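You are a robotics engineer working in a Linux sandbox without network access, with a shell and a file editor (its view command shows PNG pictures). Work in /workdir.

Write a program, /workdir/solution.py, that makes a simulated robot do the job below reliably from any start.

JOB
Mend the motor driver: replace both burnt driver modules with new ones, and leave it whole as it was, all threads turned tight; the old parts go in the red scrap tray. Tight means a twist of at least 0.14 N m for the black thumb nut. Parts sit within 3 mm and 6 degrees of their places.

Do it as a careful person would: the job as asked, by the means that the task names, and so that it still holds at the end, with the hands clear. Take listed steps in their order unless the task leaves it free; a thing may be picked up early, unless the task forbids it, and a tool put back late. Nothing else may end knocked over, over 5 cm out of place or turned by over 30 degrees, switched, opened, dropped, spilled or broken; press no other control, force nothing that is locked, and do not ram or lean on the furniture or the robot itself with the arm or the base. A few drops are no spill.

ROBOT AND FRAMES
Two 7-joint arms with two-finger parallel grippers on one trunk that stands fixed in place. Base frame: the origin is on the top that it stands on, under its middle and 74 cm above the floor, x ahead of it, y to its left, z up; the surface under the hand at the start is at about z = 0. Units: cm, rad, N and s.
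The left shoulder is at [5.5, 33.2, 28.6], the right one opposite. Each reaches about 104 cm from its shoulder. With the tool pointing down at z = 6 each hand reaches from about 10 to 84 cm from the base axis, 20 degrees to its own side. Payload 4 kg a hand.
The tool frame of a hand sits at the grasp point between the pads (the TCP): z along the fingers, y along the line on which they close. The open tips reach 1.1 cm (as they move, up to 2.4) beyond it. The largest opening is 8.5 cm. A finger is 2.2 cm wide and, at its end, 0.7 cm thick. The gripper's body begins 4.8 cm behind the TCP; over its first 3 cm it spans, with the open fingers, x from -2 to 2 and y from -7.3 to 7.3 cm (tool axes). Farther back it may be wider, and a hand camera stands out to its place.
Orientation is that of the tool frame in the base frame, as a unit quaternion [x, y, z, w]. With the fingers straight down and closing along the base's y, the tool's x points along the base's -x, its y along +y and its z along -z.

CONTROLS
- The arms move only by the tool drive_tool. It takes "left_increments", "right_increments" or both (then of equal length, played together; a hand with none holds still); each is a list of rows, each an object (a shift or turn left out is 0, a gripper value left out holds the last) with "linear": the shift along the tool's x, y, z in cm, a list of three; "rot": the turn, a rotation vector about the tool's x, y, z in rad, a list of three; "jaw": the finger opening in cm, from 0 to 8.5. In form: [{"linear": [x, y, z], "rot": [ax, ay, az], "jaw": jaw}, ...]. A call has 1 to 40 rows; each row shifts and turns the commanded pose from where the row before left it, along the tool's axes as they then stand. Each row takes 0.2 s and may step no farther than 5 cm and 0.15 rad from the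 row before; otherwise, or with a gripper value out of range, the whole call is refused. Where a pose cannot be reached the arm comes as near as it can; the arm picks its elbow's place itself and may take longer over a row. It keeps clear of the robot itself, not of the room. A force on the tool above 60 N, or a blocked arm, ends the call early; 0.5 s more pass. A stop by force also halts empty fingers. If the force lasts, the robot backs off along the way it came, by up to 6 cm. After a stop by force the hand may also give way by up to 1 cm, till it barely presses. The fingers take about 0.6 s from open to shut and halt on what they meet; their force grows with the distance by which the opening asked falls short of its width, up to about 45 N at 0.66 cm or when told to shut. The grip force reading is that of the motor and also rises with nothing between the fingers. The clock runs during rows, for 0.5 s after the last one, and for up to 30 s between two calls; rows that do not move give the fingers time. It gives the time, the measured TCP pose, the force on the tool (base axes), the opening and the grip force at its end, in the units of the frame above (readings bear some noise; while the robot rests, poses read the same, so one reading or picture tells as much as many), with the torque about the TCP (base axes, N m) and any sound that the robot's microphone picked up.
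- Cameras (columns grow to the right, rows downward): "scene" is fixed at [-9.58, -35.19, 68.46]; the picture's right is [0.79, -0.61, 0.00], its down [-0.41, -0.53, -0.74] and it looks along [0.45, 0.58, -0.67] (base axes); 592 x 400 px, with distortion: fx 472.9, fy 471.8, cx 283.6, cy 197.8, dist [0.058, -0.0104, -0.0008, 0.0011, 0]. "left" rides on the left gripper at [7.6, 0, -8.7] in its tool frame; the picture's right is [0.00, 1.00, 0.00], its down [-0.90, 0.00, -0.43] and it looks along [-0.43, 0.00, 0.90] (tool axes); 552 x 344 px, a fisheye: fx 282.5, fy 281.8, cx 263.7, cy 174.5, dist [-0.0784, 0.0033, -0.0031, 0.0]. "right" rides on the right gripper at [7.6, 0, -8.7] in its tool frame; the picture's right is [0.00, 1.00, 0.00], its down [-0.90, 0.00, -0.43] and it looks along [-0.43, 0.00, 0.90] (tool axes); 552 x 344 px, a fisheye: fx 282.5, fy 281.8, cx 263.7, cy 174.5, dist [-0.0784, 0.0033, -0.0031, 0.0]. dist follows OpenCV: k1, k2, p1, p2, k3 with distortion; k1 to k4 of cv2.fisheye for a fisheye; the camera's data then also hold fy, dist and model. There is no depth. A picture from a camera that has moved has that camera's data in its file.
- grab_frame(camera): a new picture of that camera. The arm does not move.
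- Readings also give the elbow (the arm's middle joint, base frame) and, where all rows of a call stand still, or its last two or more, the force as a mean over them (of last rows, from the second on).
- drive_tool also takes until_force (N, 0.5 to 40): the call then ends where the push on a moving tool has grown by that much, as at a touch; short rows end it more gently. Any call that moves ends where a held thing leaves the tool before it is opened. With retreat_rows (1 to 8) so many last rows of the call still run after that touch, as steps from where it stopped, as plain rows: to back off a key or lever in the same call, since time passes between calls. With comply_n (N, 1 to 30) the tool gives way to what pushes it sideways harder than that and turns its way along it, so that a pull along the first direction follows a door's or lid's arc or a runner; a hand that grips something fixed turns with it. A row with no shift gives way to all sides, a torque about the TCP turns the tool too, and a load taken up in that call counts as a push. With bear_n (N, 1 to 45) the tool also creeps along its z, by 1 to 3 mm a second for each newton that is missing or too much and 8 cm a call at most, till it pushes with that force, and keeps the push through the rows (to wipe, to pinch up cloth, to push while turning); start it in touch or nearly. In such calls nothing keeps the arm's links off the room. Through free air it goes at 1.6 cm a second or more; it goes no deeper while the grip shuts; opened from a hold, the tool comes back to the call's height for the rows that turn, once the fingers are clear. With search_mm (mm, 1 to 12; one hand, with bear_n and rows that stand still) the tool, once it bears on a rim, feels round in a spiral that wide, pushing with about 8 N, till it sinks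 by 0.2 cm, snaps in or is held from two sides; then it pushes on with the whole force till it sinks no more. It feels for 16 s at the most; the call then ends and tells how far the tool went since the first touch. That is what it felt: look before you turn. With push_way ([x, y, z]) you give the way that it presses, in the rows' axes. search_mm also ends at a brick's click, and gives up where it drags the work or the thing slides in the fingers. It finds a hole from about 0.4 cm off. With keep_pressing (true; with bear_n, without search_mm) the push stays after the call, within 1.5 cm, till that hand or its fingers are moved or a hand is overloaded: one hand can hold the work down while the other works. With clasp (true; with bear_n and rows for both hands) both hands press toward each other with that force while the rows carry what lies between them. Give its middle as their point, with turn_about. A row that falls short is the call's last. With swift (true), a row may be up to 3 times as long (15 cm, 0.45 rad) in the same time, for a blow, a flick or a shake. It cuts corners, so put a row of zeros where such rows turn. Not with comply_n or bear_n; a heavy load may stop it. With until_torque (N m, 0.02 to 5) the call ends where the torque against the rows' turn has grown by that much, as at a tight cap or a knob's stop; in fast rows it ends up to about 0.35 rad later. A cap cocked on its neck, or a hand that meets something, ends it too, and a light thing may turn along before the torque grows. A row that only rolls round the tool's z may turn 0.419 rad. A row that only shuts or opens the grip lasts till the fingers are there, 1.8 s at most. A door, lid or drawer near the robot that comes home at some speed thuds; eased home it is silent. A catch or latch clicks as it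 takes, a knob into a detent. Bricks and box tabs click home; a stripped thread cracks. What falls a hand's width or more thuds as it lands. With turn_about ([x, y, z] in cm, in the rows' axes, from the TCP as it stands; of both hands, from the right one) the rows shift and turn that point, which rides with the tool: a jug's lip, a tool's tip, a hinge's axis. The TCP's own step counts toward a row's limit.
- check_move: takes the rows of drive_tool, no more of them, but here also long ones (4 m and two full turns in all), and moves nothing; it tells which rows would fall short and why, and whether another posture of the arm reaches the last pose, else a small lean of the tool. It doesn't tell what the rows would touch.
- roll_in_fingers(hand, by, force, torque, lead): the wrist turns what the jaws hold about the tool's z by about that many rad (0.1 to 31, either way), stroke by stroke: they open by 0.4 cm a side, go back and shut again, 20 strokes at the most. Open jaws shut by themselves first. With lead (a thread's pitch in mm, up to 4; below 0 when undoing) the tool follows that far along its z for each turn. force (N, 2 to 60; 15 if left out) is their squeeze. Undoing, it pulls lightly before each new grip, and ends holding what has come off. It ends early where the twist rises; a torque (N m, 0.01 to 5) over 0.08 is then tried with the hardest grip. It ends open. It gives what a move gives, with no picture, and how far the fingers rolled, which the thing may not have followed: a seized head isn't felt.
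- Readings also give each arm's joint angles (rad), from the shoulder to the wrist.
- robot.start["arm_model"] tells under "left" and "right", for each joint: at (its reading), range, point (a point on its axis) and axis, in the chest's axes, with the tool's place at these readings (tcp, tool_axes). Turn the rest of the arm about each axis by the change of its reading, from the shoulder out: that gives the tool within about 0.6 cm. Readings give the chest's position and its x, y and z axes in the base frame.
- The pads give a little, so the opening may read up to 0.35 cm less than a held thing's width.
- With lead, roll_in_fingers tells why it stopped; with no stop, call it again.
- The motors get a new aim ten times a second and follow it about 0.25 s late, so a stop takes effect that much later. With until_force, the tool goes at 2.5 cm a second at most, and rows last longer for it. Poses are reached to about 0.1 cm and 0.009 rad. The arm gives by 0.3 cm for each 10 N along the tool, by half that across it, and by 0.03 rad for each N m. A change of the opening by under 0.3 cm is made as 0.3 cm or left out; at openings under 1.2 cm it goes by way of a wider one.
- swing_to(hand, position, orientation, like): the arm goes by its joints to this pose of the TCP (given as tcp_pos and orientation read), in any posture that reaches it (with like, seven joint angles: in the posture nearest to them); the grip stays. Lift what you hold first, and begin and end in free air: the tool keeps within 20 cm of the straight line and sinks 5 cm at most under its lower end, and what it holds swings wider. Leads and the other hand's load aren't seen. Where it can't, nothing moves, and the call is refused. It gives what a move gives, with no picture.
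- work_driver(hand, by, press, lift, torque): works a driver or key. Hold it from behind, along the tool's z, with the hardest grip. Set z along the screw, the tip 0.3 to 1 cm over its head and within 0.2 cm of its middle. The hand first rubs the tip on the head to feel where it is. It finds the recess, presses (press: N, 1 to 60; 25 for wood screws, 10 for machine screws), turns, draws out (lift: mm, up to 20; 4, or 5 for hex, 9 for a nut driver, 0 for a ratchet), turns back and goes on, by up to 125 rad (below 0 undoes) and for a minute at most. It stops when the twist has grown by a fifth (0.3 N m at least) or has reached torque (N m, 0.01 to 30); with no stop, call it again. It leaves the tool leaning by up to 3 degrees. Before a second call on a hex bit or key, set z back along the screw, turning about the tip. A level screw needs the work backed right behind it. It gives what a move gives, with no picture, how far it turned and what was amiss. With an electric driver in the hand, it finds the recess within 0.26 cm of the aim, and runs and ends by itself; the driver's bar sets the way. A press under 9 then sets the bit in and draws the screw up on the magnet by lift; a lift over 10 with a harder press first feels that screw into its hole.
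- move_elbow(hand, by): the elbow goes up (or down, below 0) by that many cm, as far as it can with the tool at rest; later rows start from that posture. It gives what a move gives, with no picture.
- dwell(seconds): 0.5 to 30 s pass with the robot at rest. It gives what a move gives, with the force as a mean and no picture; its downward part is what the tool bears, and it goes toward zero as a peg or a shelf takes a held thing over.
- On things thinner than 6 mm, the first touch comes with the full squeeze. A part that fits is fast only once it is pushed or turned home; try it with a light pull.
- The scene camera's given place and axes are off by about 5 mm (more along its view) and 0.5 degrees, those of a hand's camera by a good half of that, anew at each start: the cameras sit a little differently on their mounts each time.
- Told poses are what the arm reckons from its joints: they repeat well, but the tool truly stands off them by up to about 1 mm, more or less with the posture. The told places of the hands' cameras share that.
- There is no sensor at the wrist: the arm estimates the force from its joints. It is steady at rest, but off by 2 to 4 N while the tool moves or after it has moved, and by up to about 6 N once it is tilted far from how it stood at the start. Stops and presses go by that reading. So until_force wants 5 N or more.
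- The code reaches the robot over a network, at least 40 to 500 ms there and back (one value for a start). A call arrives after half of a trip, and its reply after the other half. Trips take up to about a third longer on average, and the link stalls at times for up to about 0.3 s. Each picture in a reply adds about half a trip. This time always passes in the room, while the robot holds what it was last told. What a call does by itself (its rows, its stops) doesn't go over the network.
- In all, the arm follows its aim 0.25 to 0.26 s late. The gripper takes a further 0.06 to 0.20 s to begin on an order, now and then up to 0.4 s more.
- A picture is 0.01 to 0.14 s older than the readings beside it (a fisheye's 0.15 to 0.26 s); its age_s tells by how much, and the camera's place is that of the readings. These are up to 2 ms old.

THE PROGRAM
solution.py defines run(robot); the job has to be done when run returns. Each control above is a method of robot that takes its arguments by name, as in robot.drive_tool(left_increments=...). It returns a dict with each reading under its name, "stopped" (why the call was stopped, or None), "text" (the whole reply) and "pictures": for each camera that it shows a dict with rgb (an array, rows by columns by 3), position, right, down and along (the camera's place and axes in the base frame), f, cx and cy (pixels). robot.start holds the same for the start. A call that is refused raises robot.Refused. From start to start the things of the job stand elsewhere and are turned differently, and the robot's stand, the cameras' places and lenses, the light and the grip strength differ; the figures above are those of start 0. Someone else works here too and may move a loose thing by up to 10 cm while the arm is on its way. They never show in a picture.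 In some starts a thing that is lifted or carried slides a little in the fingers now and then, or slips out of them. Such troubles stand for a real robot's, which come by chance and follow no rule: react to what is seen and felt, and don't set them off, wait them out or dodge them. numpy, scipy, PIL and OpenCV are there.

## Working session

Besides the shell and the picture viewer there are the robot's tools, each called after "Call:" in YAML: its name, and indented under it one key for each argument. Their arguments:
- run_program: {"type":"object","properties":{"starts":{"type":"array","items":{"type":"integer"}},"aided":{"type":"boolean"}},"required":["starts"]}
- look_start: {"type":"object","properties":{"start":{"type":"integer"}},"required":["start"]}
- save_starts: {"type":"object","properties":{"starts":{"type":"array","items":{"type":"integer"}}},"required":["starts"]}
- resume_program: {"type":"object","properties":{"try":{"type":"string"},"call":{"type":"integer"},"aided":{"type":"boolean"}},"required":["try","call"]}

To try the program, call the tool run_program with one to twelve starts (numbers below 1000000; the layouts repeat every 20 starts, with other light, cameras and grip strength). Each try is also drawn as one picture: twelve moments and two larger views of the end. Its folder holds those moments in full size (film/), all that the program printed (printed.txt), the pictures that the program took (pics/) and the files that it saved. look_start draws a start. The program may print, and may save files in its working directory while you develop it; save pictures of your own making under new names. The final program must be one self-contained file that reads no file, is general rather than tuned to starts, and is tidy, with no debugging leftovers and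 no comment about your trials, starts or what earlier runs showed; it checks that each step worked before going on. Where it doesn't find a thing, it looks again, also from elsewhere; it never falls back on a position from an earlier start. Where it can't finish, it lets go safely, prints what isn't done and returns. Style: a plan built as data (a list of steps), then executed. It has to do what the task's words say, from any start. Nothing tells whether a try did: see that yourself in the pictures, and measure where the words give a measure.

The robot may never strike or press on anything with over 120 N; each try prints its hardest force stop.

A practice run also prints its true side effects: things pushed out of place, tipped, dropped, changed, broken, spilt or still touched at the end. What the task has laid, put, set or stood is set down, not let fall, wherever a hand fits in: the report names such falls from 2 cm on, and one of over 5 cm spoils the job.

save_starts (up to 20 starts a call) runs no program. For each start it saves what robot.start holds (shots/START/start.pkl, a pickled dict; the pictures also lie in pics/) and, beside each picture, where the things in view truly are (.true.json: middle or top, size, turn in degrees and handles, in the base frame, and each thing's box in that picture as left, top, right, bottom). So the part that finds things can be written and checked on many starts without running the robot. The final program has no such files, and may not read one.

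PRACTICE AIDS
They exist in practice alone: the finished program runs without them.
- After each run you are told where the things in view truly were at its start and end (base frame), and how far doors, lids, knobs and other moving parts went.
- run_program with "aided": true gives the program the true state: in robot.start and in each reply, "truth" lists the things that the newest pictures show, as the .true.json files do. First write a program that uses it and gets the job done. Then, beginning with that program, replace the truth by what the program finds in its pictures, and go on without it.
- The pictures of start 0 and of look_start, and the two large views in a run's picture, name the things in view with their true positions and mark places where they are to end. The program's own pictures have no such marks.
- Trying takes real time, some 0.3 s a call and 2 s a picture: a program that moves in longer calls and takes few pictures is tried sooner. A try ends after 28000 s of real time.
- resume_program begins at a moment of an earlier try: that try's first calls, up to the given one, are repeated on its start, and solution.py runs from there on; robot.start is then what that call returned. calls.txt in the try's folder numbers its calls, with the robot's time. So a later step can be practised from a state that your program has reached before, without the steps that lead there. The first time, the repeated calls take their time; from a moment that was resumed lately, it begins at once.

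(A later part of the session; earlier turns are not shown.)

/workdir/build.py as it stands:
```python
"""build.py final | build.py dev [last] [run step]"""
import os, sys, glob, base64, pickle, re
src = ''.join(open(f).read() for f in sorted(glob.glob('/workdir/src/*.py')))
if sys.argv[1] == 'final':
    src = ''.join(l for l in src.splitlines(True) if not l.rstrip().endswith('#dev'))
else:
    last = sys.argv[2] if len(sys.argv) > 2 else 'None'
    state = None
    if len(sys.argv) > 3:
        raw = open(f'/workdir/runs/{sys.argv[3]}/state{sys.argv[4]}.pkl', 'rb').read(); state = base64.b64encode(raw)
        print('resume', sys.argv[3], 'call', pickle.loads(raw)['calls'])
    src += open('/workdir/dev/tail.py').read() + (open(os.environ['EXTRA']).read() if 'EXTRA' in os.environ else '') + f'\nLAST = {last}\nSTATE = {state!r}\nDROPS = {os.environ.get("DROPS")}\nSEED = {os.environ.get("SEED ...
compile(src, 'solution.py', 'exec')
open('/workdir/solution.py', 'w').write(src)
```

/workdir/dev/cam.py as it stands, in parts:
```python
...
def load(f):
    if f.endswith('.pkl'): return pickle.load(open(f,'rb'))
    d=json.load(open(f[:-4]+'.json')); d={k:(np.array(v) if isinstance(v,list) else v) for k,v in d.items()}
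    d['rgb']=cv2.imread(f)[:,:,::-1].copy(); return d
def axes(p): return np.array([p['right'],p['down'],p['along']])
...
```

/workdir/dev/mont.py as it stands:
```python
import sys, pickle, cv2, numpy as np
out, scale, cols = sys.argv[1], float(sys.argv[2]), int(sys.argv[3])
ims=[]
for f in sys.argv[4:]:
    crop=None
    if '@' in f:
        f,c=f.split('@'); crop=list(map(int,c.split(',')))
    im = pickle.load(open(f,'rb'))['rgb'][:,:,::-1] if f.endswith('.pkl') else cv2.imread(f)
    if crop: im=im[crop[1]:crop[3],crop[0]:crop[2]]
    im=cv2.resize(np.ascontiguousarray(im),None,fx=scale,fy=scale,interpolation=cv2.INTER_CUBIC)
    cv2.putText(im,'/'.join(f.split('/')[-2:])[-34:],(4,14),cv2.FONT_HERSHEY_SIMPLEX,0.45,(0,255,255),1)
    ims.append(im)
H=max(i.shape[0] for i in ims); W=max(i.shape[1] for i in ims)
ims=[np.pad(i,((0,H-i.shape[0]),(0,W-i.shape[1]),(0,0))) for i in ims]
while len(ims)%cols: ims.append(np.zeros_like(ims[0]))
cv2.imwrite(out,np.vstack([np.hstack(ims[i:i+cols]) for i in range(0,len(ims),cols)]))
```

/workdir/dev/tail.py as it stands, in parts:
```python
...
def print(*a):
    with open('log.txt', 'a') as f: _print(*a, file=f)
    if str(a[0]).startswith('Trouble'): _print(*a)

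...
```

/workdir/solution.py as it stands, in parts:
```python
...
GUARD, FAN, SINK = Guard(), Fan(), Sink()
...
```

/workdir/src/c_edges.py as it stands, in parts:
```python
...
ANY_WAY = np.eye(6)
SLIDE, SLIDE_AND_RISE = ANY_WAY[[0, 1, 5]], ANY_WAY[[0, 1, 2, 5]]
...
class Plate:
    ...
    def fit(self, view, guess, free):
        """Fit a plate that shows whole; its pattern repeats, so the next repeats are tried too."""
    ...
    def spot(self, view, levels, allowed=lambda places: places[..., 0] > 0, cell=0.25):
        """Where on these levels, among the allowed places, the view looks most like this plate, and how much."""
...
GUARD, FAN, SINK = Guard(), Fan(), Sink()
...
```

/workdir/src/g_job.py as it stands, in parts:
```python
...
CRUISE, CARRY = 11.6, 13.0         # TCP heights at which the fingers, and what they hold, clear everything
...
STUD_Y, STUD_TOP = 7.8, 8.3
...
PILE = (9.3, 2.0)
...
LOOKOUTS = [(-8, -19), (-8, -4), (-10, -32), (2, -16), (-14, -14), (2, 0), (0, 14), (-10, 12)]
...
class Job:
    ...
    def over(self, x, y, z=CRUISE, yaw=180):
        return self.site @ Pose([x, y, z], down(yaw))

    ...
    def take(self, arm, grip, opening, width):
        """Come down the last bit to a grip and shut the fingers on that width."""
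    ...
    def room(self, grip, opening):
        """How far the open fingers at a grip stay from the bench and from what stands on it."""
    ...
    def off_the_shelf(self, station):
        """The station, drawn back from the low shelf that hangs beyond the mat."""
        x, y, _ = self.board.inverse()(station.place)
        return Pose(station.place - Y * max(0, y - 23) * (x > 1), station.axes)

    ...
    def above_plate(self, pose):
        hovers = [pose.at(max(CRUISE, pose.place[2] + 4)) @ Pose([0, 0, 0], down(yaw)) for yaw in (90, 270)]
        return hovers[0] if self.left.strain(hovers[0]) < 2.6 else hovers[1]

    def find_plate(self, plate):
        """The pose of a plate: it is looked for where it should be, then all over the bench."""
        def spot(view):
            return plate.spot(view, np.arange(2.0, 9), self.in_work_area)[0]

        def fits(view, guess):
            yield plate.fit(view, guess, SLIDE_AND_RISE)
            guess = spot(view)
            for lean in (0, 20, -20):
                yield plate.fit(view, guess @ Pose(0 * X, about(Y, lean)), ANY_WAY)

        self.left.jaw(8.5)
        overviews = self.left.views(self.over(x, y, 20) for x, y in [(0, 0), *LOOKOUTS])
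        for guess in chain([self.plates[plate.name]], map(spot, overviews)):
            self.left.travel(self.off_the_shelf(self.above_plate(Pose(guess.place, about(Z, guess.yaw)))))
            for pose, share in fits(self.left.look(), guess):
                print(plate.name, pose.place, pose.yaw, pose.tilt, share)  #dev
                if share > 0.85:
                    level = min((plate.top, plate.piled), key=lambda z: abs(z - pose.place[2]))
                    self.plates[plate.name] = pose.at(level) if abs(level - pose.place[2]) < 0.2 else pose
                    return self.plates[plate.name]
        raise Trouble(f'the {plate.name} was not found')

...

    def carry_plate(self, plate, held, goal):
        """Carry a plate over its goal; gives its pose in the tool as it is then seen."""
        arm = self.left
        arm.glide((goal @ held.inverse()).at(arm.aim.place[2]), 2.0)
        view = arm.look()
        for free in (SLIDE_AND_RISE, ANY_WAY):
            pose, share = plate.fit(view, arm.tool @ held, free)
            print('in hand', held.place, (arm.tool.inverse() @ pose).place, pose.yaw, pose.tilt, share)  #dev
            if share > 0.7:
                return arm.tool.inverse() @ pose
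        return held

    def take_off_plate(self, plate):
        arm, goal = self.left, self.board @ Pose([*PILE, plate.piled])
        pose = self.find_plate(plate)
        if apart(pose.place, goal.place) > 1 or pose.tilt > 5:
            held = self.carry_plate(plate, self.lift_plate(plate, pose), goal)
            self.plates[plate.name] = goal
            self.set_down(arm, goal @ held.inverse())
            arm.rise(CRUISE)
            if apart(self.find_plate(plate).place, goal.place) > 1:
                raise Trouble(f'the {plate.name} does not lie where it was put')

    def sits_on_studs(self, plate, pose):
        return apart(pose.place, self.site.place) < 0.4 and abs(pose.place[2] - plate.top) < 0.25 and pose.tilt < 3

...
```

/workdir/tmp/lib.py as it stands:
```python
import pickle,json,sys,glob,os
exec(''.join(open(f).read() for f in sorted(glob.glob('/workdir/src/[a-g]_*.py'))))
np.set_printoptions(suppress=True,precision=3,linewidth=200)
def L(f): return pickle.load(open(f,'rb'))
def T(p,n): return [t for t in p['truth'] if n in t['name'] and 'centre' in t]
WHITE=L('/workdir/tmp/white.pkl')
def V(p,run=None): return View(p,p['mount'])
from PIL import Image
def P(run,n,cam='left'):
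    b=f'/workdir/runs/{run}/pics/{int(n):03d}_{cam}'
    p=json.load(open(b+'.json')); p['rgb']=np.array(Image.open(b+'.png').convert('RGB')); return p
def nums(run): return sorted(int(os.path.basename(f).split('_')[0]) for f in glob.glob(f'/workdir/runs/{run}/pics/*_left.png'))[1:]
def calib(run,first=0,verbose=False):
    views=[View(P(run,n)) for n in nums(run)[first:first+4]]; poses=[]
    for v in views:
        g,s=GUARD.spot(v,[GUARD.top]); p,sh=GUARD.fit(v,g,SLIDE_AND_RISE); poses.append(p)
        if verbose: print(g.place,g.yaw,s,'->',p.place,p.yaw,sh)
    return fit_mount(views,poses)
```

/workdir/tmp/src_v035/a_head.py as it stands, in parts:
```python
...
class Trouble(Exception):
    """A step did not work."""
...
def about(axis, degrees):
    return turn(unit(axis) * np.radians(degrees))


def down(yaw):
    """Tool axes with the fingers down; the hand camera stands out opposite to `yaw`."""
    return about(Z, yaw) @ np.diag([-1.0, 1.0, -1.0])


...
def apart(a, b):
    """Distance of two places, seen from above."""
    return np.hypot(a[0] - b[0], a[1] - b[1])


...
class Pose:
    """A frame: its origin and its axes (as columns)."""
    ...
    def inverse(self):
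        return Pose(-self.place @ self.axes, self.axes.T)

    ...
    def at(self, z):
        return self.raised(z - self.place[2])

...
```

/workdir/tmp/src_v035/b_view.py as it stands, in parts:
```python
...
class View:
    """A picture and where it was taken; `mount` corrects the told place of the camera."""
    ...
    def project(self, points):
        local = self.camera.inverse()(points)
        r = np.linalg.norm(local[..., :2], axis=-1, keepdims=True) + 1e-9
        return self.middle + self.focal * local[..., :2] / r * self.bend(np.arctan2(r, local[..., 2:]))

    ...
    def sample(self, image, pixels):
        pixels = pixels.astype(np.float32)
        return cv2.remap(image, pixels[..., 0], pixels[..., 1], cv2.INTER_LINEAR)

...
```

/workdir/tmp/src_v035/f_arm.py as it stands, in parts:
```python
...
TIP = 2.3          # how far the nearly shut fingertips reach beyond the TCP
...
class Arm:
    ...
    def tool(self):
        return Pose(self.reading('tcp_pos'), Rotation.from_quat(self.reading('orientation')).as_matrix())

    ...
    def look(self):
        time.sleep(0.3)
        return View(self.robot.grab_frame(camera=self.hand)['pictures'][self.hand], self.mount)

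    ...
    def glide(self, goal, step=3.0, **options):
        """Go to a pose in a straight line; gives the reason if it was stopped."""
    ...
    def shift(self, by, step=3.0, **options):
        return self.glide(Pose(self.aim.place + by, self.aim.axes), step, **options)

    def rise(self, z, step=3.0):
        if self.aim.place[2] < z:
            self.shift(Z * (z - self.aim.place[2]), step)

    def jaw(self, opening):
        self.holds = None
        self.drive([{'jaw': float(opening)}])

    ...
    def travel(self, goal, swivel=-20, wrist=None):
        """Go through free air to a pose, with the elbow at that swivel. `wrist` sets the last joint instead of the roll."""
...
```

View /workdir/runs/035_start60/film.png

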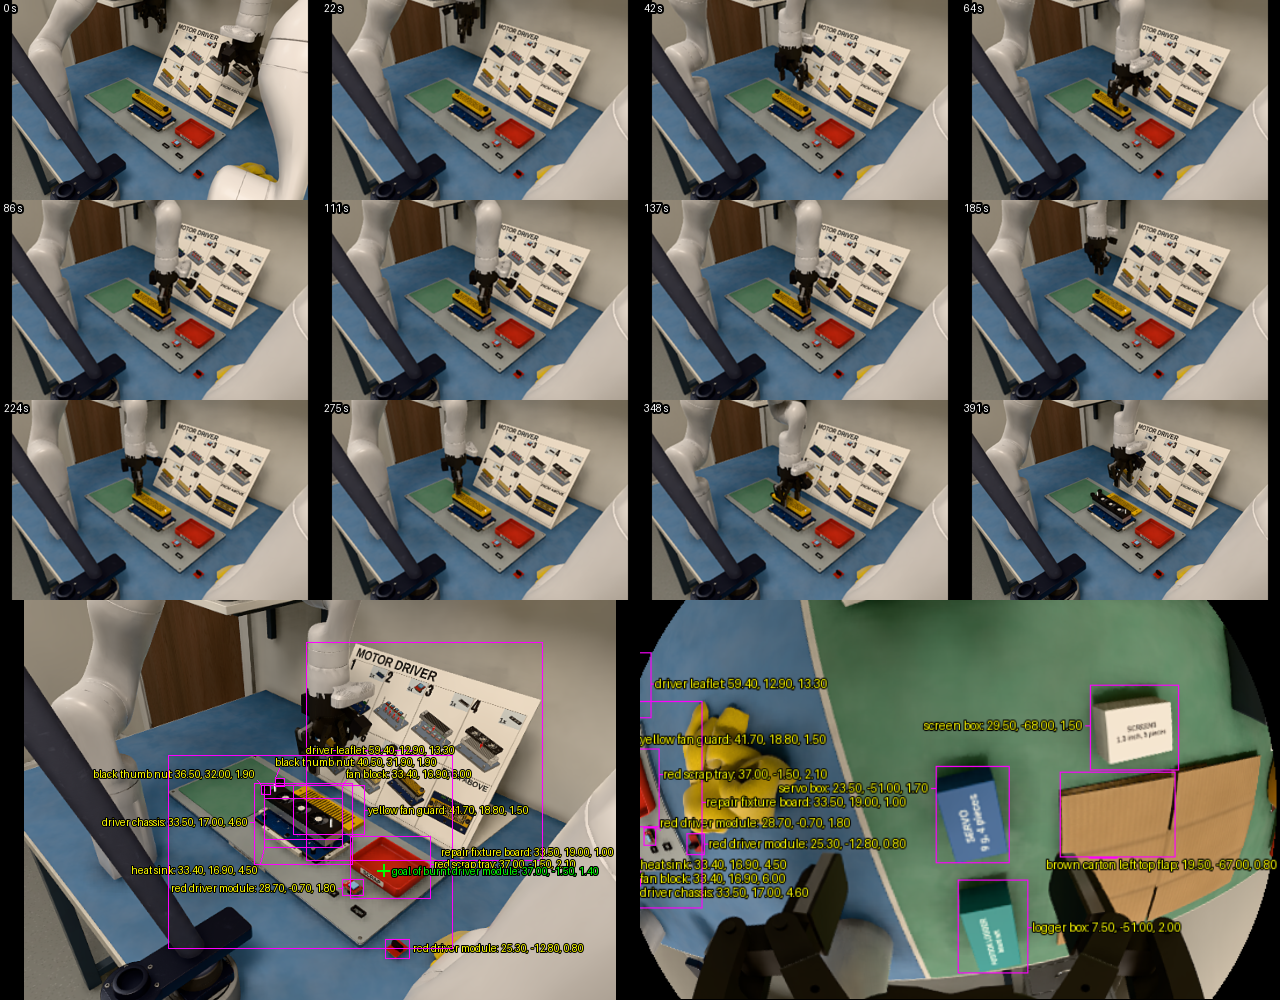

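```bash
cd /workdir && python3 dev/mont.py tmp/m60.png 1.2 2 runs/035_start60/pics/{120,134,145,155}_left.png && cat > tmp/t64.py <<'F'
exec(open('tmp/lib.py').read())
m,g,s=calib('035_start60'); print(m,g.place,g.yaw,s)
for n in (134,145,155):
    v=View(P('035_start60',n),m)
    print(n,v.told.place)
    p,sh=GUARD.fit(v,(g.at(0)@Pose([*PILE,1.9])),SLIDE_AND_RISE); print(' ',p.place,p.yaw,sh)
    q=GUARD.spot(v,np.arange(2.,9))[0]
    for free in (SLIDE_AND_RISE,ANY_WAY):
        p,sh=GUARD.fit(v,q,free); print(' ',p.place,p.yaw,p.tilt,sh)
F
python3 tmp/t64.py; grep -h "FINGER\|fence" -r tmp/*.py notes* 2>/dev/null | head
```

```text
[-0.034 -0.13   0.068 -0.    -0.001  0.005] [33.451 17.021  7.5  ] 0.05111786710125176 0.8311111111111111
134 [33.2   9.25 20.22]
  [41.653 18.833  1.888] -0.9084469635317584 0.8292682926829268
  [41.658 18.837  1.879] -0.9088533253130573 0.0 0.8444444444444444
  [41.671 18.846  1.856] -0.7825537675737303 0.2772150443516071 0.8444444444444444
145 [41.57 11.18 20.26]
  [41.652 18.82   1.882] -0.8374253748111299 1.0
  [41.652 18.82   1.881] -0.8336490622663597 0.0 1.0
  [41.653 18.815  1.902] -0.8361922701110457 0.17127048513599358 1.0
155 [41.42 11.18 20.3 ]
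  [41.642 18.791  1.918] -0.871705398537445 1.0
  [41.642 18.79   1.918] -0.8632423305063812 0.0 1.0
  [41.643 18.795  1.887] -0.8500538575992036 0.3191064921899049 1.0
```

View /workdir/tmp/m60.png

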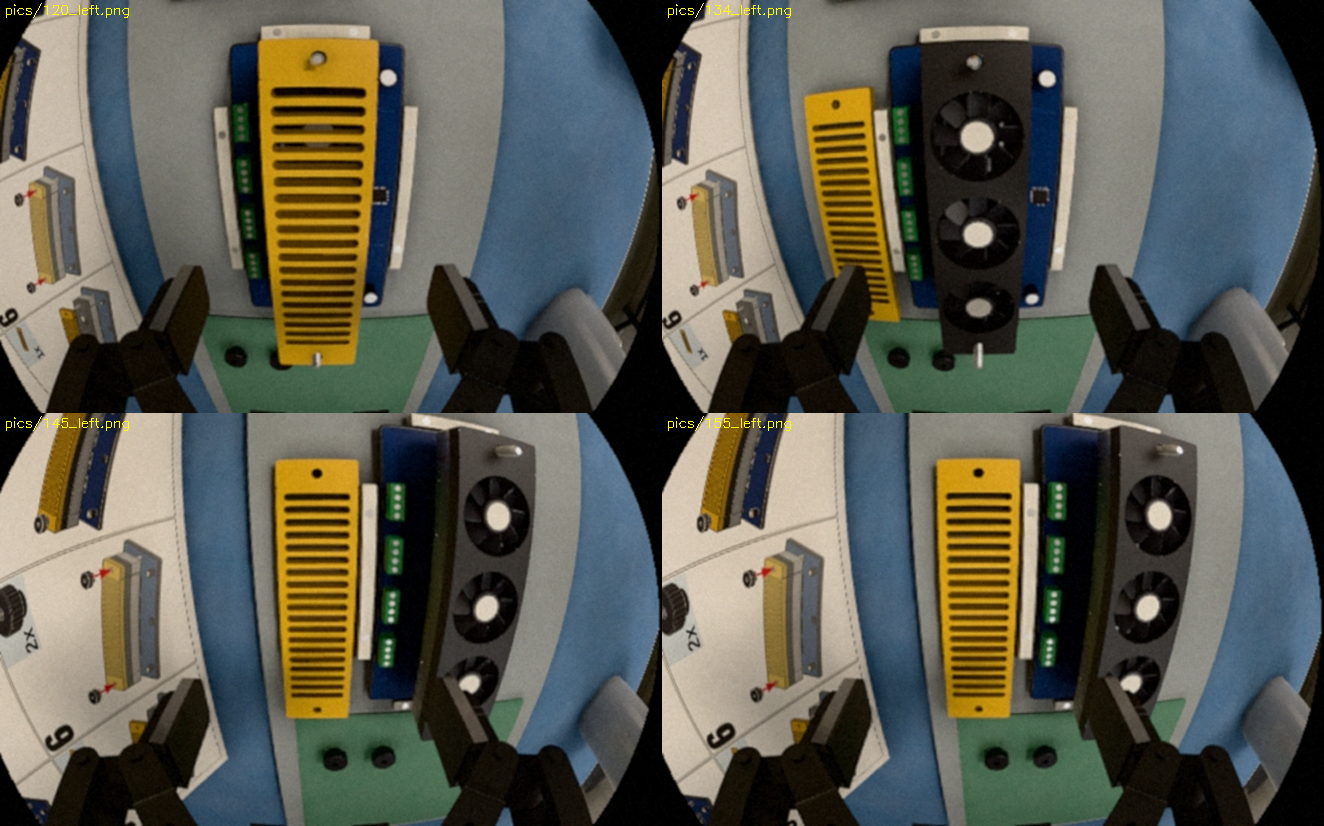

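```bash
cd /workdir && for r in 032_start47 035_start57 035_start59; do echo $r; python3 - $r <<'F'
import sys,glob,json,os
r=sys.argv[1]
fs=sorted(glob.glob(f'runs/{r}/pics/*_left.json'),key=lambda f:int(os.path.basename(f).split('_')[0]))
for f in fs[-22:]:
    p=json.load(open(f)); print(os.path.basename(f)[:4],[round(x,1) for x in p['position']],end=' | ')
print()
F
done
```

```text
032_start47
387_ [33.5, 4.5, 21.0] | 394_ [33.5, 4.5, 20.2] | 397_ [42.8, 6.5, 20.2] | 404_ [33.5, 4.4, 21.0] | 412_ [33.5, 4.5, 20.2] | 416_ [44.0, 26.9, 20.2] | 418_ [42.6, 13.7, 20.2] | 422_ [41.9, 32.2, 16.8] | 429_ [41.1, 19.9, 21.6] | 487_ [33.5, 12.3, 21.6] | 493_ [48.1, 26.9, 20.2] | 495_ [46.6, 13.7, 20.2] | 499_ [47.9, 28.6, 16.7] | 506_ [48.2, 27.0, 20.2] | 508_ [46.7, 13.7, 20.2] | 510_ [46.7, 40.2, 20.2] | 513_ [41.3, 26.0, 26.6] | 516_ [46.6, 33.9, 20.2] | 519_ [45.2, 20.7, 20.2] | 523_ [43.3, 40.1, 16.7] | 532_ [40.9, 4.2, 21.6] | 581_ [33.4, -3.4, 21.6] | 
035_start57
411_ [33.5, 9.3, 21.1] | 419_ [33.5, 9.3, 20.3] | 422_ [42.8, 11.4, 20.2] | 429_ [33.5, 9.4, 21.1] | 436_ [33.4, 9.3, 20.3] | 440_ [44.0, 32.0, 20.2] | 442_ [42.6, 18.8, 20.2] | 447_ [41.1, 38.1, 16.8] | 454_ [44.0, 32.0, 20.3] | 456_ [42.6, 18.8, 20.3] | 458_ [42.6, 45.3, 20.3] | 461_ [41.0, 30.9, 26.7] | 464_ [49.1, 38.9, 20.3] | 466_ [47.7, 25.6, 20.2] | 471_ [45.6, 45.0, 16.8] | 479_ [41.0, 24.7, 21.6] | 525_ [33.4, 17.1, 21.7] | 531_ [48.0, 32.0, 20.2] | 533_ [46.5, 18.7, 20.2] | 537_ [47.3, 35.2, 16.8] | 545_ [41.0, 9.0, 21.6] | 594_ [33.3, 1.5, 21.7] | 
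035_start59
391_ [33.3, 4.3, 21.0] | 399_ [33.3, 4.3, 20.3] | 402_ [42.9, 6.3, 20.3] | 409_ [33.4, 4.4, 21.0] | 416_ [33.5, 4.4, 20.2] | 420_ [44.0, 27.0, 20.2] | 422_ [42.6, 13.7, 20.2] | 427_ [43.0, 30.7, 16.9] | 434_ [41.1, 19.8, 21.7] | 485_ [33.5, 12.1, 21.7] | 491_ [48.1, 27.0, 20.3] | 493_ [46.8, 13.7, 20.2] | 497_ [47.5, 30.0, 16.8] | 504_ [48.1, 27.0, 20.2] | 507_ [46.7, 13.7, 20.3] | 509_ [46.7, 40.3, 20.2] | 512_ [41.1, 25.9, 26.7] | 515_ [44.7, 34.9, 20.2] | 517_ [43.4, 23.3, 20.2] | 521_ [43.1, 41.3, 16.8] | 530_ [40.9, 4.1, 21.7] | 585_ [33.2, -3.5, 21.6] | 
```

```bash
cd /workdir && python3 - <<'F'
p='src/g_job.py'; s=open(p).read()
a=s.index("    def find_plate(self, plate):"); b=s.index("    def carry_plate(self")
s=s[:a]+'''    def measure_plate(self, plate, guess):
        """Look down on a place, following what shows there; gives the pose of the plate under the hand, or None."""
        for _ in range(3):
            self.left.travel(self.off_the_shelf(self.above_plate(Pose(guess.place, about(Z, guess.yaw)))))
            view = self.left.look()
            fits = [plate.fit(view, guess, SLIDE_AND_RISE)]
            if fits[0][1] < 0.85:
                spot = self.spot_plate(plate, view)
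                fits += [plate.fit(view, spot @ Pose(0 * X, about(Y, lean)), ANY_WAY) for lean in (0, 20, -20, 40, -40)]
            pose, share = max(fits, key=lambda fit: fit[1])
            print(plate.name, pose.place, pose.yaw, pose.tilt, share)  #dev
            if share > 0.85 and apart(pose.place, guess.place) < 1.5:
                return pose
            if share < 0.5:
                break
            guess = pose
        return None

    def spot_plate(self, plate, view):
        return plate.spot(view, np.arange(2.0, 9), self.in_work_area)[0]

    def find_plate(self, plate):
        """The pose of a plate: it is looked for where it should be, then all over the bench."""
        self.left.jaw(8.5)
        views = self.left.views(self.over(x, y, 20) for x, y in [(0, 0), *LOOKOUTS])
        for guess in chain([self.plates[plate.name]], (self.spot_plate(plate, view) for view in views)):
            pose = self.measure_plate(plate, guess)
            if pose is not None:
                level = min((plate.top, plate.piled), key=lambda z: abs(z - pose.place[2]))
                self.plates[plate.name] = pose.at(level) if abs(level - pose.place[2]) < 0.2 else pose
                return self.plates[plate.name]
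        raise Trouble(f'the {plate.name} was not found')

    def plate_grip(self, plate, pose):
        yaw = 90 if self.left.aim.axes[:, 0] @ pose.axes[:, 1] < 0 else 270
        return pose @ Pose(Z * (TIP + 0.1 - plate.thickness), down(yaw))

    def drag_plate(self, plate, pose):
        """Slide a plate away from the chassis under the shut fingers."""
        arm, x = self.left, self.board.inverse()(pose.place)[0]
        way = self.board.axes[:, 0] * np.clip(np.sign(x) * (PILE[0] + 0.3) - x, -4, 4)
        arm.jaw(0)
        arm.glide(Pose(pose.place, arm.aim.axes).at(arm.aim.place[2]))
        arm.glide(arm.aim.at(pose.place[2] + TIP - 0.5), 0.3, until_force=6)
        arm.shift(way, 0.15, bear_n=8)
        arm.rise(CRUISE)
        self.plates[plate.name] = Pose(pose.place + way, about(Z, pose.yaw))

    def free_plate(self, plate):
        """Find a plate, and slide it clear where it lies too close to the chassis for the fingers; gives its pose."""
        for _ in range(4):
            pose = self.find_plate(plate)
            print('  room', self.room(self.plate_grip(plate, pose), 5.6))  #dev
            if self.room(self.plate_grip(plate, pose), 5.6) > -0.15:
                return pose
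            self.drag_plate(plate, pose)
        raise Trouble(f'there is no room for the fingers beside the {plate.name}')

    def lift_plate(self, plate, pose):
        """Lift a plate by its sides till it clears the studs; gives its pose in the tool."""
        grip = self.plate_grip(plate, pose)
        self.take(self.left, grip, 5.6, 4.4)
        self.left.rise(STUD_TOP + 1.7 + TIP + 0.1, 1.0)
        return grip.inverse() @ pose

'''+s[b:]
s=s.replace("""        pose = self.find_plate(plate)
        if apart(pose.place, goal.place) > 1""","""        pose = self.free_plate(plate)
        if apart(pose.place, goal.place) > 1""")
s=s.replace("""        pose = self.find_plate(plate)
        if not self.sits_on_studs(plate, pose):
            held""","""        pose = self.free_plate(plate)
        if not self.sits_on_studs(plate, pose):
            held""")
open(p,'w').write(s)
F
grep -n "free_plate\|find_plate" src/g_job.py; sed -n '/def room/,/return clear/p' src/g_job.py; grep -h "^fan\|^heat" runs/03[01]_*/log.txt | awk '$NF>0.85' | awk '{print}' | python3 -c "
import sys,re,numpy as np
for l in sys.stdin:
    v=np.array(re.search(r'\[(.*?)\]',l)[1].split(),float); print(l[:9],v,l.split(']')[1].split()[:2])
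" | awk 'NR%4==0' | head -50
```

```text
470:    def find_plate(self, plate):
497:    def free_plate(self, plate):
500:            pose = self.find_plate(plate)
528:        pose = self.free_plate(plate)
534:            if apart(self.find_plate(plate).place, goal.place) > 1:
542:        pose = self.free_plate(plate)
561:            pose = self.find_plate(plate)
    def room(self, grip, opening):
        """How far the open fingers at a grip stay from the bench and from what stands on it."""
        outline = [(opening / 2, TIP), (opening / 2 + FINGER_THICK, TIP), (opening / 2 + 2, TIP - 4)]
        across = np.linspace(-1, 1, 5) * FINGER_HALF
        points = grip([[x, side * y, z] for x in across for y, z in outline for side in (-1, 1)])
        clear = points[:, 2]
        for top, half in self.blocks():
            local = top.inverse()(points)
            clear = np.minimum(clear, np.maximum(local[:, 2], (np.abs(local[:, :2]) - half).max(axis=1)))
        return clear.min()
fan block [33.439 11.887  6.561] ['0.6607863595468186', '0.0']
heat sink [42.848 14.046  4.86 ] ['0.1578163723445098', '0.0']
fan block [33.442 11.979  6.595] ['0.20826645867674357', '0.0']
fan guard [37.962  8.925  1.874] ['0.1334296228789859', '0.0']
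fan guard [39.901  8.355  2.737] ['0.32952213613786696', '27.049333657856018']
heat sink [33.406  7.172  5.407] ['0.03629599680323691', '0.0']
fan guard [37.817 19.153  1.902] ['-0.10070579992361263', '0.0']
heat sink [28.52  17.14   5.437] ['-0.012388681816307036', '0.0']
fan block [28.539 16.909  6.568] ['-0.3053554698535709', '0.0']
fan guard [33.407 11.984  7.491] ['-0.44688314721875294', '0.0']
heat sink [33.415 11.973  5.352] ['-0.5050089604667288', '0.0']
fan block [33.356 11.828  6.606] ['-0.0680001091421913', '0.0']
heat sink [37.141 12.604  4.592] ['-0.08291311082312947', '0.0']
fan block [33.561 12.078  6.55 ] ['-0.030687601458044465', '0.0']
```

Call:
save_starts:
  starts: [60]

```text
start 60: the simulator could not run this start; take another
```

```bash
cd /workdir && cat > tmp/t65.py <<'F'
exec(open('tmp/lib.py').read())
m,g,s=calib('035_start60'); site=g.at(0)
v=View(P('035_start60',145),m)
xs=np.arange(3.5,7,0.1)
for z in (1.9,2.2):
  for y in (-2,2):
    pts=site(np.array([[x,y,z] for x in xs]))[None]
    print(z,y,[f'{x:.1f}:{int(c[2])}' for x,c in zip(xs,v.sample(v.rgb,v.project(pts))[0])])
v2=View(P('035_start60',120),m)
for z in (1.9,2.2):
    pts=site(np.array([[x,0,z] for x in xs]))[None]
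    print(z,[f'{x:.1f}:{int(c[0])}' for x,c in zip(xs,v2.sample(v2.rgb,v2.project(pts))[0])])
pickle.dump((m,g.place,g.axes),open('tmp/c60.pkl','wb'))
s=L('runs/031_start11/state5.pkl'); print({k:v for k,v in s.items() if k!='arm_model'})
F
python3 tmp/t65.py; ls shots/60
```

```text
1.9 -2 ['3.5:55', '3.6:90', '3.7:118', '3.8:109', '3.9:72', '4.0:46', '4.1:36', '4.2:22', '4.3:20', '4.4:10', '4.5:1', '4.6:3', '4.7:0', '4.8:31', '4.9:126', '5.0:173', '5.1:174', '5.2:171', '5.3:173', '5.4:177', '5.5:175', '5.6:144', '5.7:51', '5.8:4', '5.9:4', '6.0:29', '6.1:31', '6.2:27', '6.3:31', '6.4:32', '6.5:19', '6.6:16', '6.7:21', '6.8:22', '6.9:23']
1.9 2 ['3.5:49', '3.6:92', '3.7:143', '3.8:143', '3.9:101', '4.0:64', '4.1:44', '4.2:27', '4.3:21', '4.4:4', '4.5:1', '4.6:5', '4.7:0', '4.8:48', '4.9:122', '5.0:168', '5.1:171', '5.2:169', '5.3:174', '5.4:177', '5.5:183', '5.6:158', '5.7:75', '5.8:0', '5.9:0', '6.0:21', '6.1:31', '6.2:29', '6.3:25', '6.4:30', '6.5:17', '6.6:7', '6.7:6', '6.8:7', '6.9:15']
2.2 -2 ['3.5:38', '3.6:49', '3.7:71', '3.8:86', '3.9:73', '4.0:48', '4.1:39', '4.2:30', '4.3:18', '4.4:16', '4.5:2', '4.6:2', '4.7:1', '4.8:6', '4.9:79', '5.0:169', '5.1:175', '5.2:170', '5.3:173', '5.4:174', '5.5:176', '5.6:165', '5.7:86', '5.8:16', '5.9:0', '6.0:16', '6.1:31', '6.2:28', '6.3:33', '6.4:26', '6.5:6', '6.6:2', '6.7:4', '6.8:5', '6.9:7']
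2.2 2 ['3.5:38', '3.6:82', '3.7:149', '3.8:192', '3.9:180', '4.0:125', '4.1:60', '4.2:33', '4.3:22', '4.4:14', '4.5:3', '4.6:5', '4.7:4', '4.8:17', '4.9:82', '5.0:146', '5.1:170', '5.2:168', '5.3:170', '5.4:169', '5.5:179', '5.6:173', '5.7:108', '5.8:25', '5.9:0', '6.0:9', '6.1:30', '6.2:33', '6.3:28', '6.4:30', '6.5:32', '6.6:33', '6.7:36', '6.8:35', '6.9:33']
1.9 ['3.5:1', '3.6:0', '3.7:0', '3.8:0', '3.9:0', '4.0:0', '4.1:0', '4.2:0', '4.3:0', '4.4:0', '4.5:0', '4.6:2', '4.7:18', '4.8:41', '4.9:96', '5.0:145', '5.1:164', '5.2:167', '5.3:169', '5.4:171', '5.5:170', '5.6:153', '5.7:111', '5.8:81', '5.9:84', '6.0:97', '6.1:107', '6.2:111', '6.3:113', '6.4:117', '6.5:119', '6.6:115', '6.7:116', '6.8:119', '6.9:120']
2.2 ['3.5:1', '3.6:0', '3.7:0', '3.8:0', '3.9:0', '4.0:0', '4.1:0', '4.2:0', '4.3:2', '4.4:1', '4.5:0', '4.6:12', '4.7:35', '4.8:81', '4.9:139', '5.0:160', '5.1:163', '5.2:165', '5.3:168', '5.4:172', '5.5:158', '5.6:111', '5.7:81', '5.8:89', '5.9:100', '6.0:106', '6.1:107', '6.2:109', '6.3:114', '6.4:115', '6.5:116', '6.6:116', '6.7:118', '6.8:116', '6.9:115']
{'next': 5, 'calls': 93, 'mount': array([ 0.106,  0.037, -0.128,  0.   ,  0.005,  0.007]), 'job': {'site': ('pose', array([33.381, 11.931,  0.   ]), array([[ 1.   ,  0.001,  0.   ],
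       [-0.001,  1.   ,  0.   ],
       [ 0.   ,  0.   ,  1.   ]])), 'board': ('pose', array([33.465, 12.   ,  0.   ]), array([[ 1.,  0.,  0.],
       [-0.,  1.,  0.],
       [ 0.,  0.,  1.]])), 'tray': None, 'scrap': array([0., 0., 0.]), 'plates': {'fan guard': ('pose', array([33.465, 12.   ,  7.5  ]), array([[ 1.,  0.,  0.],
       [-0.,  1.,  0.],
       [ 0.,  0.,  1.]])), 'fan block': ('pose', array([33.465, 12.   ,  6.6  ]), array([[ 1.,  0.,  0.],
       [-0.,  1.,  0.],
       [ 0.,  0.,  1.]])), 'heat sink': ('pose', array([33.465, 12.   ,  5.4  ]), array([[ 1.,  0.,  0.],
       [-0.,  1.,  0.],
       [ 0.,  0.,  1.]]))}, 'nuts': {-1: array([40.45 , 26.965,  1.9  ]), 1: array([36.381, 26.976,  1.9  ])}, 'burnt': [], 'sound': [], 'pulled': [], 'others': [array([40.45 , 26.965,  1.9  ])], 'hint': array([36.381, 26.976,  1.9  ])}}ls: cannot access 'shots/60': No such file or directory
```

```bash
cd /workdir && python3 - <<'F'
import pickle,numpy as np
p='src/g_job.py'; s=open(p).read()
s=s.replace("5.6) > -0.15:","5.6) > -0.05:").replace("self.take(self.left, grip, 5.6, 4.4)","self.take(self.left, grip, 5.3, 4.4)")
open(p,'w').write(s)
st=pickle.load(open('runs/031_start11/state5.pkl','rb')); m,pl,ax=pickle.load(open('tmp/c60.pkl','rb'))
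at=lambda z:('pose',np.array([pl[0],pl[1],z]),ax)
st['calls']=101; st['mount']=m
st['job'].update(site=at(0),board=at(0),plates={'fan guard':at(7.5),'fan block':at(6.6),'heat sink':at(5.4)},nuts={-1:np.array([40.5,31.9,1.9]),1:np.array([36.5,32,1.9])},others=[np.array([40.5,31.9,1.9])])
pickle.dump(st,open('runs/035_start60/state5.pkl','wb'))
F
python3 build.py dev 8 035_start60 5
```

```text
resume 035_start60 call 101
```

Call:
resume_program:
  try: "035_start60"
  call: 101
  aided: true

```text
start 60: the program ran to its end; ended at 421 s after 47 calls; force stops 0; side effects: none; picture: runs/037_start60/film.png
truly, at the start (base frame, cm): heat sink middle [33.5, 17.0, 4.5], turned -90.0 degrees; fan block middle [33.5, 17.0, 6.0], turned -90.0 degrees; yellow fan guard middle [33.5, 17.0, 7.1], turned -90.0 degrees; red driver module middle [28.7, -0.7, 1.8], turned 178.0 degrees; red driver module middle [25.3, -12.8, 0.8], turned 86.0 degrees; black thumb nut middle [33.5, 24.8, 8.2], turned -90.0 degrees; black thumb nut middle [33.5, 9.2, 8.2], turned -90.0 degrees; red scrap tray top [37.0, -1.5, 1.4], turned -90.0 degrees; red scrap tray middle [37.0, -1.5, 2.1], turned -90.0 degrees; yellow cloth middle [32.7, -25.8, 2.3], its own corners [[42.0, -24.8, 0.1], [38.1, -31.1, 0.1], [27.2, -29.9, 0.1], [29.7, -16.2, 1.0]], 22% lying open; driver leaflet middle [59.4, 12.9, 13.3], turned -91.0 degrees; driver chassis middle [33.5, 17.0, 4.6], turned -90.0 degrees; repair fixture board middle [33.5, 19.0, 1.0], turned -90.0 degrees
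truly, at the end (base frame, cm): heat sink middle [42.9, 19.1, 4.0], turned -90.0 degrees; fan block middle [42.8, 19.2, 2.5], turned -90.0 degrees; yellow fan guard middle [42.9, 18.7, 1.5], turned -93.0 degrees; red driver module middle [33.4, 21.5, 2.8], turned -90.0 degrees; red driver module middle [28.7, -0.7, 1.8], turned 178.0 degrees; red driver module middle [33.4, 15.5, 2.8], turned -90.0 degrees; red driver module middle [25.3, -12.8, 0.8], turned 86.0 degrees; black thumb nut middle [36.5, 32.0, 1.9], turned 113.0 degrees; black thumb nut middle [40.5, 31.9, 1.9], turned 158.0 degrees; burnt driver module middle [33.4, 18.5, 2.8], turned -90.0 degrees; burnt driver module middle [33.4, 12.5, 2.8], turned -90.0 degrees; red scrap tray top [37.0, -1.5, 1.4], turned -90.0 degrees; driver chassis middle [33.4, 17.0, 4.6], turned -90.0 degrees; repair fixture board middle [33.5, 19.0, 1.0], turned -90.0 degrees; driver leaflet middle [59.4, 12.9, 13.3], turned -91.0 degrees; servo box middle [23.5, -51.0, 1.7], turned -87.0 degrees
ALL DONE
```

```bash
cd /workdir && cp tmp/final/solution_035.py solution.py && ls runs | tail -3 && cut -c1-200 runs/037_start60/log.txt | head -48
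```

```text
035_start62
035_start63
037_start60
== 5 take off the fan guard (after call 101)
   102 l drive 1 rows {'jaw': 8.5}  -> [42.79, 19.03, 13.03] F [-0.6, -1.1, 0.8] w 8.51 q7 1.71 el [19. 16. 65.] t 356.4   
   103 l swing   -> [33.47, 17.03, 11.62] F [-0.8, -0.7, -0.6] w 8.51 q7 1.57 el [14. 17. 67.] t 358.0   
   104 picture left
fan guard [41.638 18.808  1.913] -0.8155079145216965 0.10984429883237691 0.8643410852713178
   105 l swing   -> [41.64, 18.79, 11.56] F [-3.7, -2.1, 1.0] w 8.51 q7 1.69 el [20. 17. 65.] t 363.5   
   106 picture left
fan guard [41.652 18.828  1.901] -0.820149686714249 0.10984429883237695 1.0
  room -0.9033998182457461
   107 l drive 1 rows {'jaw': 0.0}  -> [41.65, 18.78, 11.58] F [-3.8, -2.0, 0.2] w 0.0 q7 1.69 el [20. 17. 65.] t 365.9   
   108 l drive 1 rows   -> [41.65, 18.78, 11.58] F [-3.8, -2.0, 0.2] w 0.0 q7 1.69 el [20. 17. 65.] t 366.7   
   109 l drive 27 rows  {'until_force': 6} -> [41.65, 18.88, 4.26] F [-1.8, -1.2, 3.3] w 0.0 q7 1.83 el [25. 15. 62.] t 372.7   stopped in row 27 (left hand): the force on the tool changed by as much 
   110 l drive 10 rows  {'bear_n': 8} -> [42.92, 18.72, 4.27] F [-6.7, -0.5, 8.7] w 0.0 q7 1.82 el [26. 15. 61.] t 375.3   
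   111 l drive 3 rows   -> [43.02, 18.8, 11.42] F [-2.2, -2.3, -0.3] w 0.0 q7 1.70 el [21. 17. 64.] t 376.5   
   112 l drive 1 rows {'jaw': 8.5}  -> [43.02, 18.81, 11.37] F [-2.3, -2.2, 0.4] w 8.51 q7 1.70 el [21. 17. 64.] t 377.9   
   113 l swing   -> [43.01, 18.79, 11.55] F [-2.5, -0.3, 1.2] w 8.51 q7 1.70 el [21. 17. 65.] t 378.7   
   114 picture left
fan guard [42.857 18.688  1.884] -3.2813458805978484 0.0 1.0
  room 0.09999999999999964
== 6 take off the fan block (after call 114)
   115 l drive 1 rows {'jaw': 8.5}  -> [43.0, 18.8, 11.54] F [-2.5, -0.3, 1.3] w 8.51 q7 1.70 el [21. 17. 65.] t 380.4   
   116 l swing   -> [33.45, 16.99, 11.62] F [-2.6, -1.5, 0.5] w 8.51 q7 1.58 el [14. 17. 67.] t 381.9   
   117 picture left
fan block [33.367 16.925  6.578] -0.18674573454156873 0.0 1.0
  room 0.5109920311701144
   118 l drive 1 rows {'jaw': 5.3}  -> [33.48, 17.01, 11.6] F [-2.6, -1.4, 0.4] w 5.33 q7 1.58 el [14. 18. 67.] t 383.8   
   119 l drive 1 rows   -> [33.35, 16.97, 9.97] F [-1.3, -1.0, 2.8] w 5.33 q7 1.62 el [15. 17. 66.] t 384.6   
   120 l drive 5 rows  {'until_force': 12} -> [33.35, 16.98, 7.75] F [-0.9, -1.6, 3.1] w 5.33 q7 1.69 el [17. 16. 65.] t 386.2   
   121 l drive 1 rows {'jaw': 3.4000000000000004}  -> [33.38, 16.97, 7.78] F [-0.1, -1.8, 2.6] w 4.4 q7 1.69 el [17. 16. 65.] t 387.4   
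   122 l drive 5 rows   -> [33.32, 16.92, 12.42] F [0.3, -0.5, -0.9] w 4.4 q7 1.55 el [13. 18. 67.] t 389.0   
   123 l drive 5 rows   -> [42.72, 19.08, 12.35] F [-2.3, -1.2, 1.1] w 4.4 q7 1.73 el [20. 16. 65.] t 390.6   
   124 picture left
in hand [0.  0.  1.2] [ 0.212 -0.018  1.528] 0.1920642472165315 0.1620806564466339 1.0
   125 l drive 3 rows   -> [42.72, 19.25, 5.88] F [-2.3, -1.5, 1.4] w 4.4 q7 1.85 el [24. 14. 62.] t 392.6   
   126 l drive 20 rows  {'until_force': 7} -> [42.79, 19.23, 4.91] F [-2.5, -1.4, 1.1] w 4.4 q7 1.88 el [25. 15. 61.] t 394.8   stopped in row 8 (left hand): the force on the tool changed by as much a
   127 l drive 1 rows {'jaw': 5.5}  -> [42.79, 19.24, 4.91] F [-0.9, -0.6, 1.5] w 5.48 q7 1.87 el [25. 14. 61.] t 395.8   
   128 l drive 3 rows   -> [42.69, 19.16, 11.61] F [-3.4, -2.2, 0.0] w 5.48 q7 1.74 el [20. 16. 64.] t 397.2   
   129 l drive 1 rows {'jaw': 8.5}  -> [42.69, 19.16, 11.59] F [-3.3, -2.1, 0.1] w 8.47 q7 1.74 el [20. 16. 64.] t 398.2   
   130 l swing   -> [42.71, 19.02, 11.59] F [-1.6, -1.5, 1.6] w 8.47 q7 1.68 el [20. 17. 65.] t 399.2   
   131 picture left
fan block [42.775 19.134  3.095] -0.45857194274353463 0.0 1.0
== 7 take off the heat sink (after call 131)
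   132 l drive 1 rows {'jaw': 8.5}  -> [42.7, 19.04, 11.58] F [-1.8, -1.3, 1.6] w 8.47 q7 1.68 el [20. 17. 65.] t 400.7   
   133 l swing   -> [33.42, 17.05, 11.64] F [0.1, -2.3, 1.0] w 8.47 q7 1.57 el [14. 17. 67.] t 402.2   
   134 picture left
heat sink [33.359 16.939  5.406] -0.169320156211478 0.0 0.9710982658959537
  room 0.5999999999982633
   135 l drive 1 rows {'jaw': 5.3}  -> [33.46, 17.07, 11.61] F [0.1, -2.2, 0.8] w 5.29 q7 1.57 el [14. 18. 67.] t 404.2   
```

```bash
cd /workdir && python3 - <<'F'
p='src/g_job.py'; s=open(p).read()
a=s.index("    def measure_plate(self, plate, guess):"); b=s.index("    def find_plate(self, plate):")
s=s[:a]+'''    def spot_plate(self, plate, view):
        return plate.spot(view, np.arange(2.0, 9), self.in_work_area)[0]

    def fit_plate(self, plate, view, guess):
        """Fit a plate at the guess, else where the view looks most like it: lying flat, else leaning."""
        fits = [plate.fit(view, guess, SLIDE_AND_RISE)]
        if fits[0][1] <= 0.85:
            spot = self.spot_plate(plate, view)
            fits += [plate.fit(view, spot, SLIDE_AND_RISE)]
            fits += [plate.fit(view, spot @ Pose(0 * X, about(Y, lean)), ANY_WAY) for lean in (0, 20, -20, 40, -40)]
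        return max(fits, key=lambda fit: min(fit[1], 0.9))

    def measure_plate(self, plate, guess):
        """Look down on a place, following what shows there; gives the pose of the plate under the hand, or None."""
        for _ in range(3):
            self.left.travel(self.off_the_shelf(self.above_plate(Pose(guess.place, about(Z, guess.yaw)))))
            pose, share = self.fit_plate(plate, self.left.look(), guess)
            print(plate.name, pose.place, pose.yaw, pose.tilt, share)  #dev
            if share > 0.85 and apart(pose.place, guess.place) < 1.5:
                return pose
            if share < 0.5:
                break
            guess = pose
        return None

'''+s[b:]
open(p,'w').write(s)
F
cat > tmp/t66.py <<'F'
exec(open('tmp/lib.py').read())
cases=[('031_start22',SINK,(377,380,385,391,402,419)),('031_start22',GUARD,(105,)),('029_start7',GUARD,(347,)),('031_start27',SINK,(140,150)),('037_start60',GUARD,(104,106))]
for run,pl,ns in cases:
  for n in ns:
    p=L(f'runs/{run}/p{n:03d}.pkl'); v=V(p); t=T(p,pl.name)[0]
    j=Job.__new__(Job); j.site=Pose(*p['site'])
    t0=time.time(); q,sh=j.fit_plate(pl,v,j.site.at(pl.top))
    print(run,n,pl.name,'tcp',p['tcp'].round(),'err',q([0,0,-pl.thickness/2])-t['centre'],'tilt',round(q.tilt),t['tilt'],round(sh,2),round(time.time()-t0,1),flush=True)
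F
timeout 300 python3 tmp/t66.py; grep -c Trouble runs/037_start60/log.txt; grep "room\|^heat\|^fan" runs/037_start60/log.txt | tail -4
python3 build.py final && cp -r src tmp/src_v038 && cp solution.py tmp/final/solution_038.py && diff tmp/final/solution_035.py solution.py | grep -c '^[<>]'; grep -n "#dev\|print(" solution.py
```

```text
031_start22 377 heat sink tcp [43.  9. 12.] err [-27.197   8.681   2.627] tilt 20 4 0.45 4.4
031_start22 380 heat sink tcp [30.  7. 20.] err [-0.071  0.11  -0.087] tilt 3 4 1.0 3.8
031_start22 385 heat sink tcp [ 25. -12.  20.] err [0.611 2.629 0.163] tilt 16 4 0.64 4.0
031_start22 391 heat sink tcp [25.  3. 20.] err [-4.032 -0.731  0.506] tilt 0 4 0.38 4.4
031_start22 402 heat sink tcp [35. -9. 20.] err [-0.121  0.134 -0.108] tilt 0 4 0.97 3.9
031_start22 419 heat sink tcp [40.  9. 12.] err [-0.078  0.054  0.012] tilt 0 4 1.0 0.8
031_start22 105 fan guard tcp [33.  7. 12.] err [ 0.028  0.052 -0.071] tilt 27 27 0.95 5.0
029_start7 347 fan guard tcp [43. 14. 12.] err [-0.014 -0.02  -0.015] tilt 14 15 1.0 3.9
031_start27 140 heat sink tcp [33. 12. 12.] err [-0.054 -0.084 -0.108] tilt 0 0 1.0 3.5
031_start27 150 heat sink tcp [37. 13. 12.] err [-0.059 -0.097 -0.108] tilt 0 0 1.0 4.1
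037_start60 104 fan guard tcp [33. 17. 12.] err [-0.062  0.009 -0.037] tilt 0 0 0.86 4.0
037_start60 106 fan guard tcp [42. 19. 12.] err [-0.049  0.025 -0.034] tilt 0 0 1.0 3.9
0
fan block [42.775 19.134  3.095] -0.45857194274353463 0.0 1.0
heat sink [33.359 16.939  5.406] -0.169320156211478 0.0 0.9710982658959537
  room 0.5999999999982633
heat sink [42.8   19.071  4.889] -0.07149876739160176 0.0 0.976878612716763
83
1498:            print(f'Trouble with "{name}": {trouble}')
1502:            print(f'Trouble with letting go: {trouble}')
1510:            print('Not done: ' + '; '.join(name for name, *_ in PLAN[number:]))
1512:    print('The driver is mended.')
```

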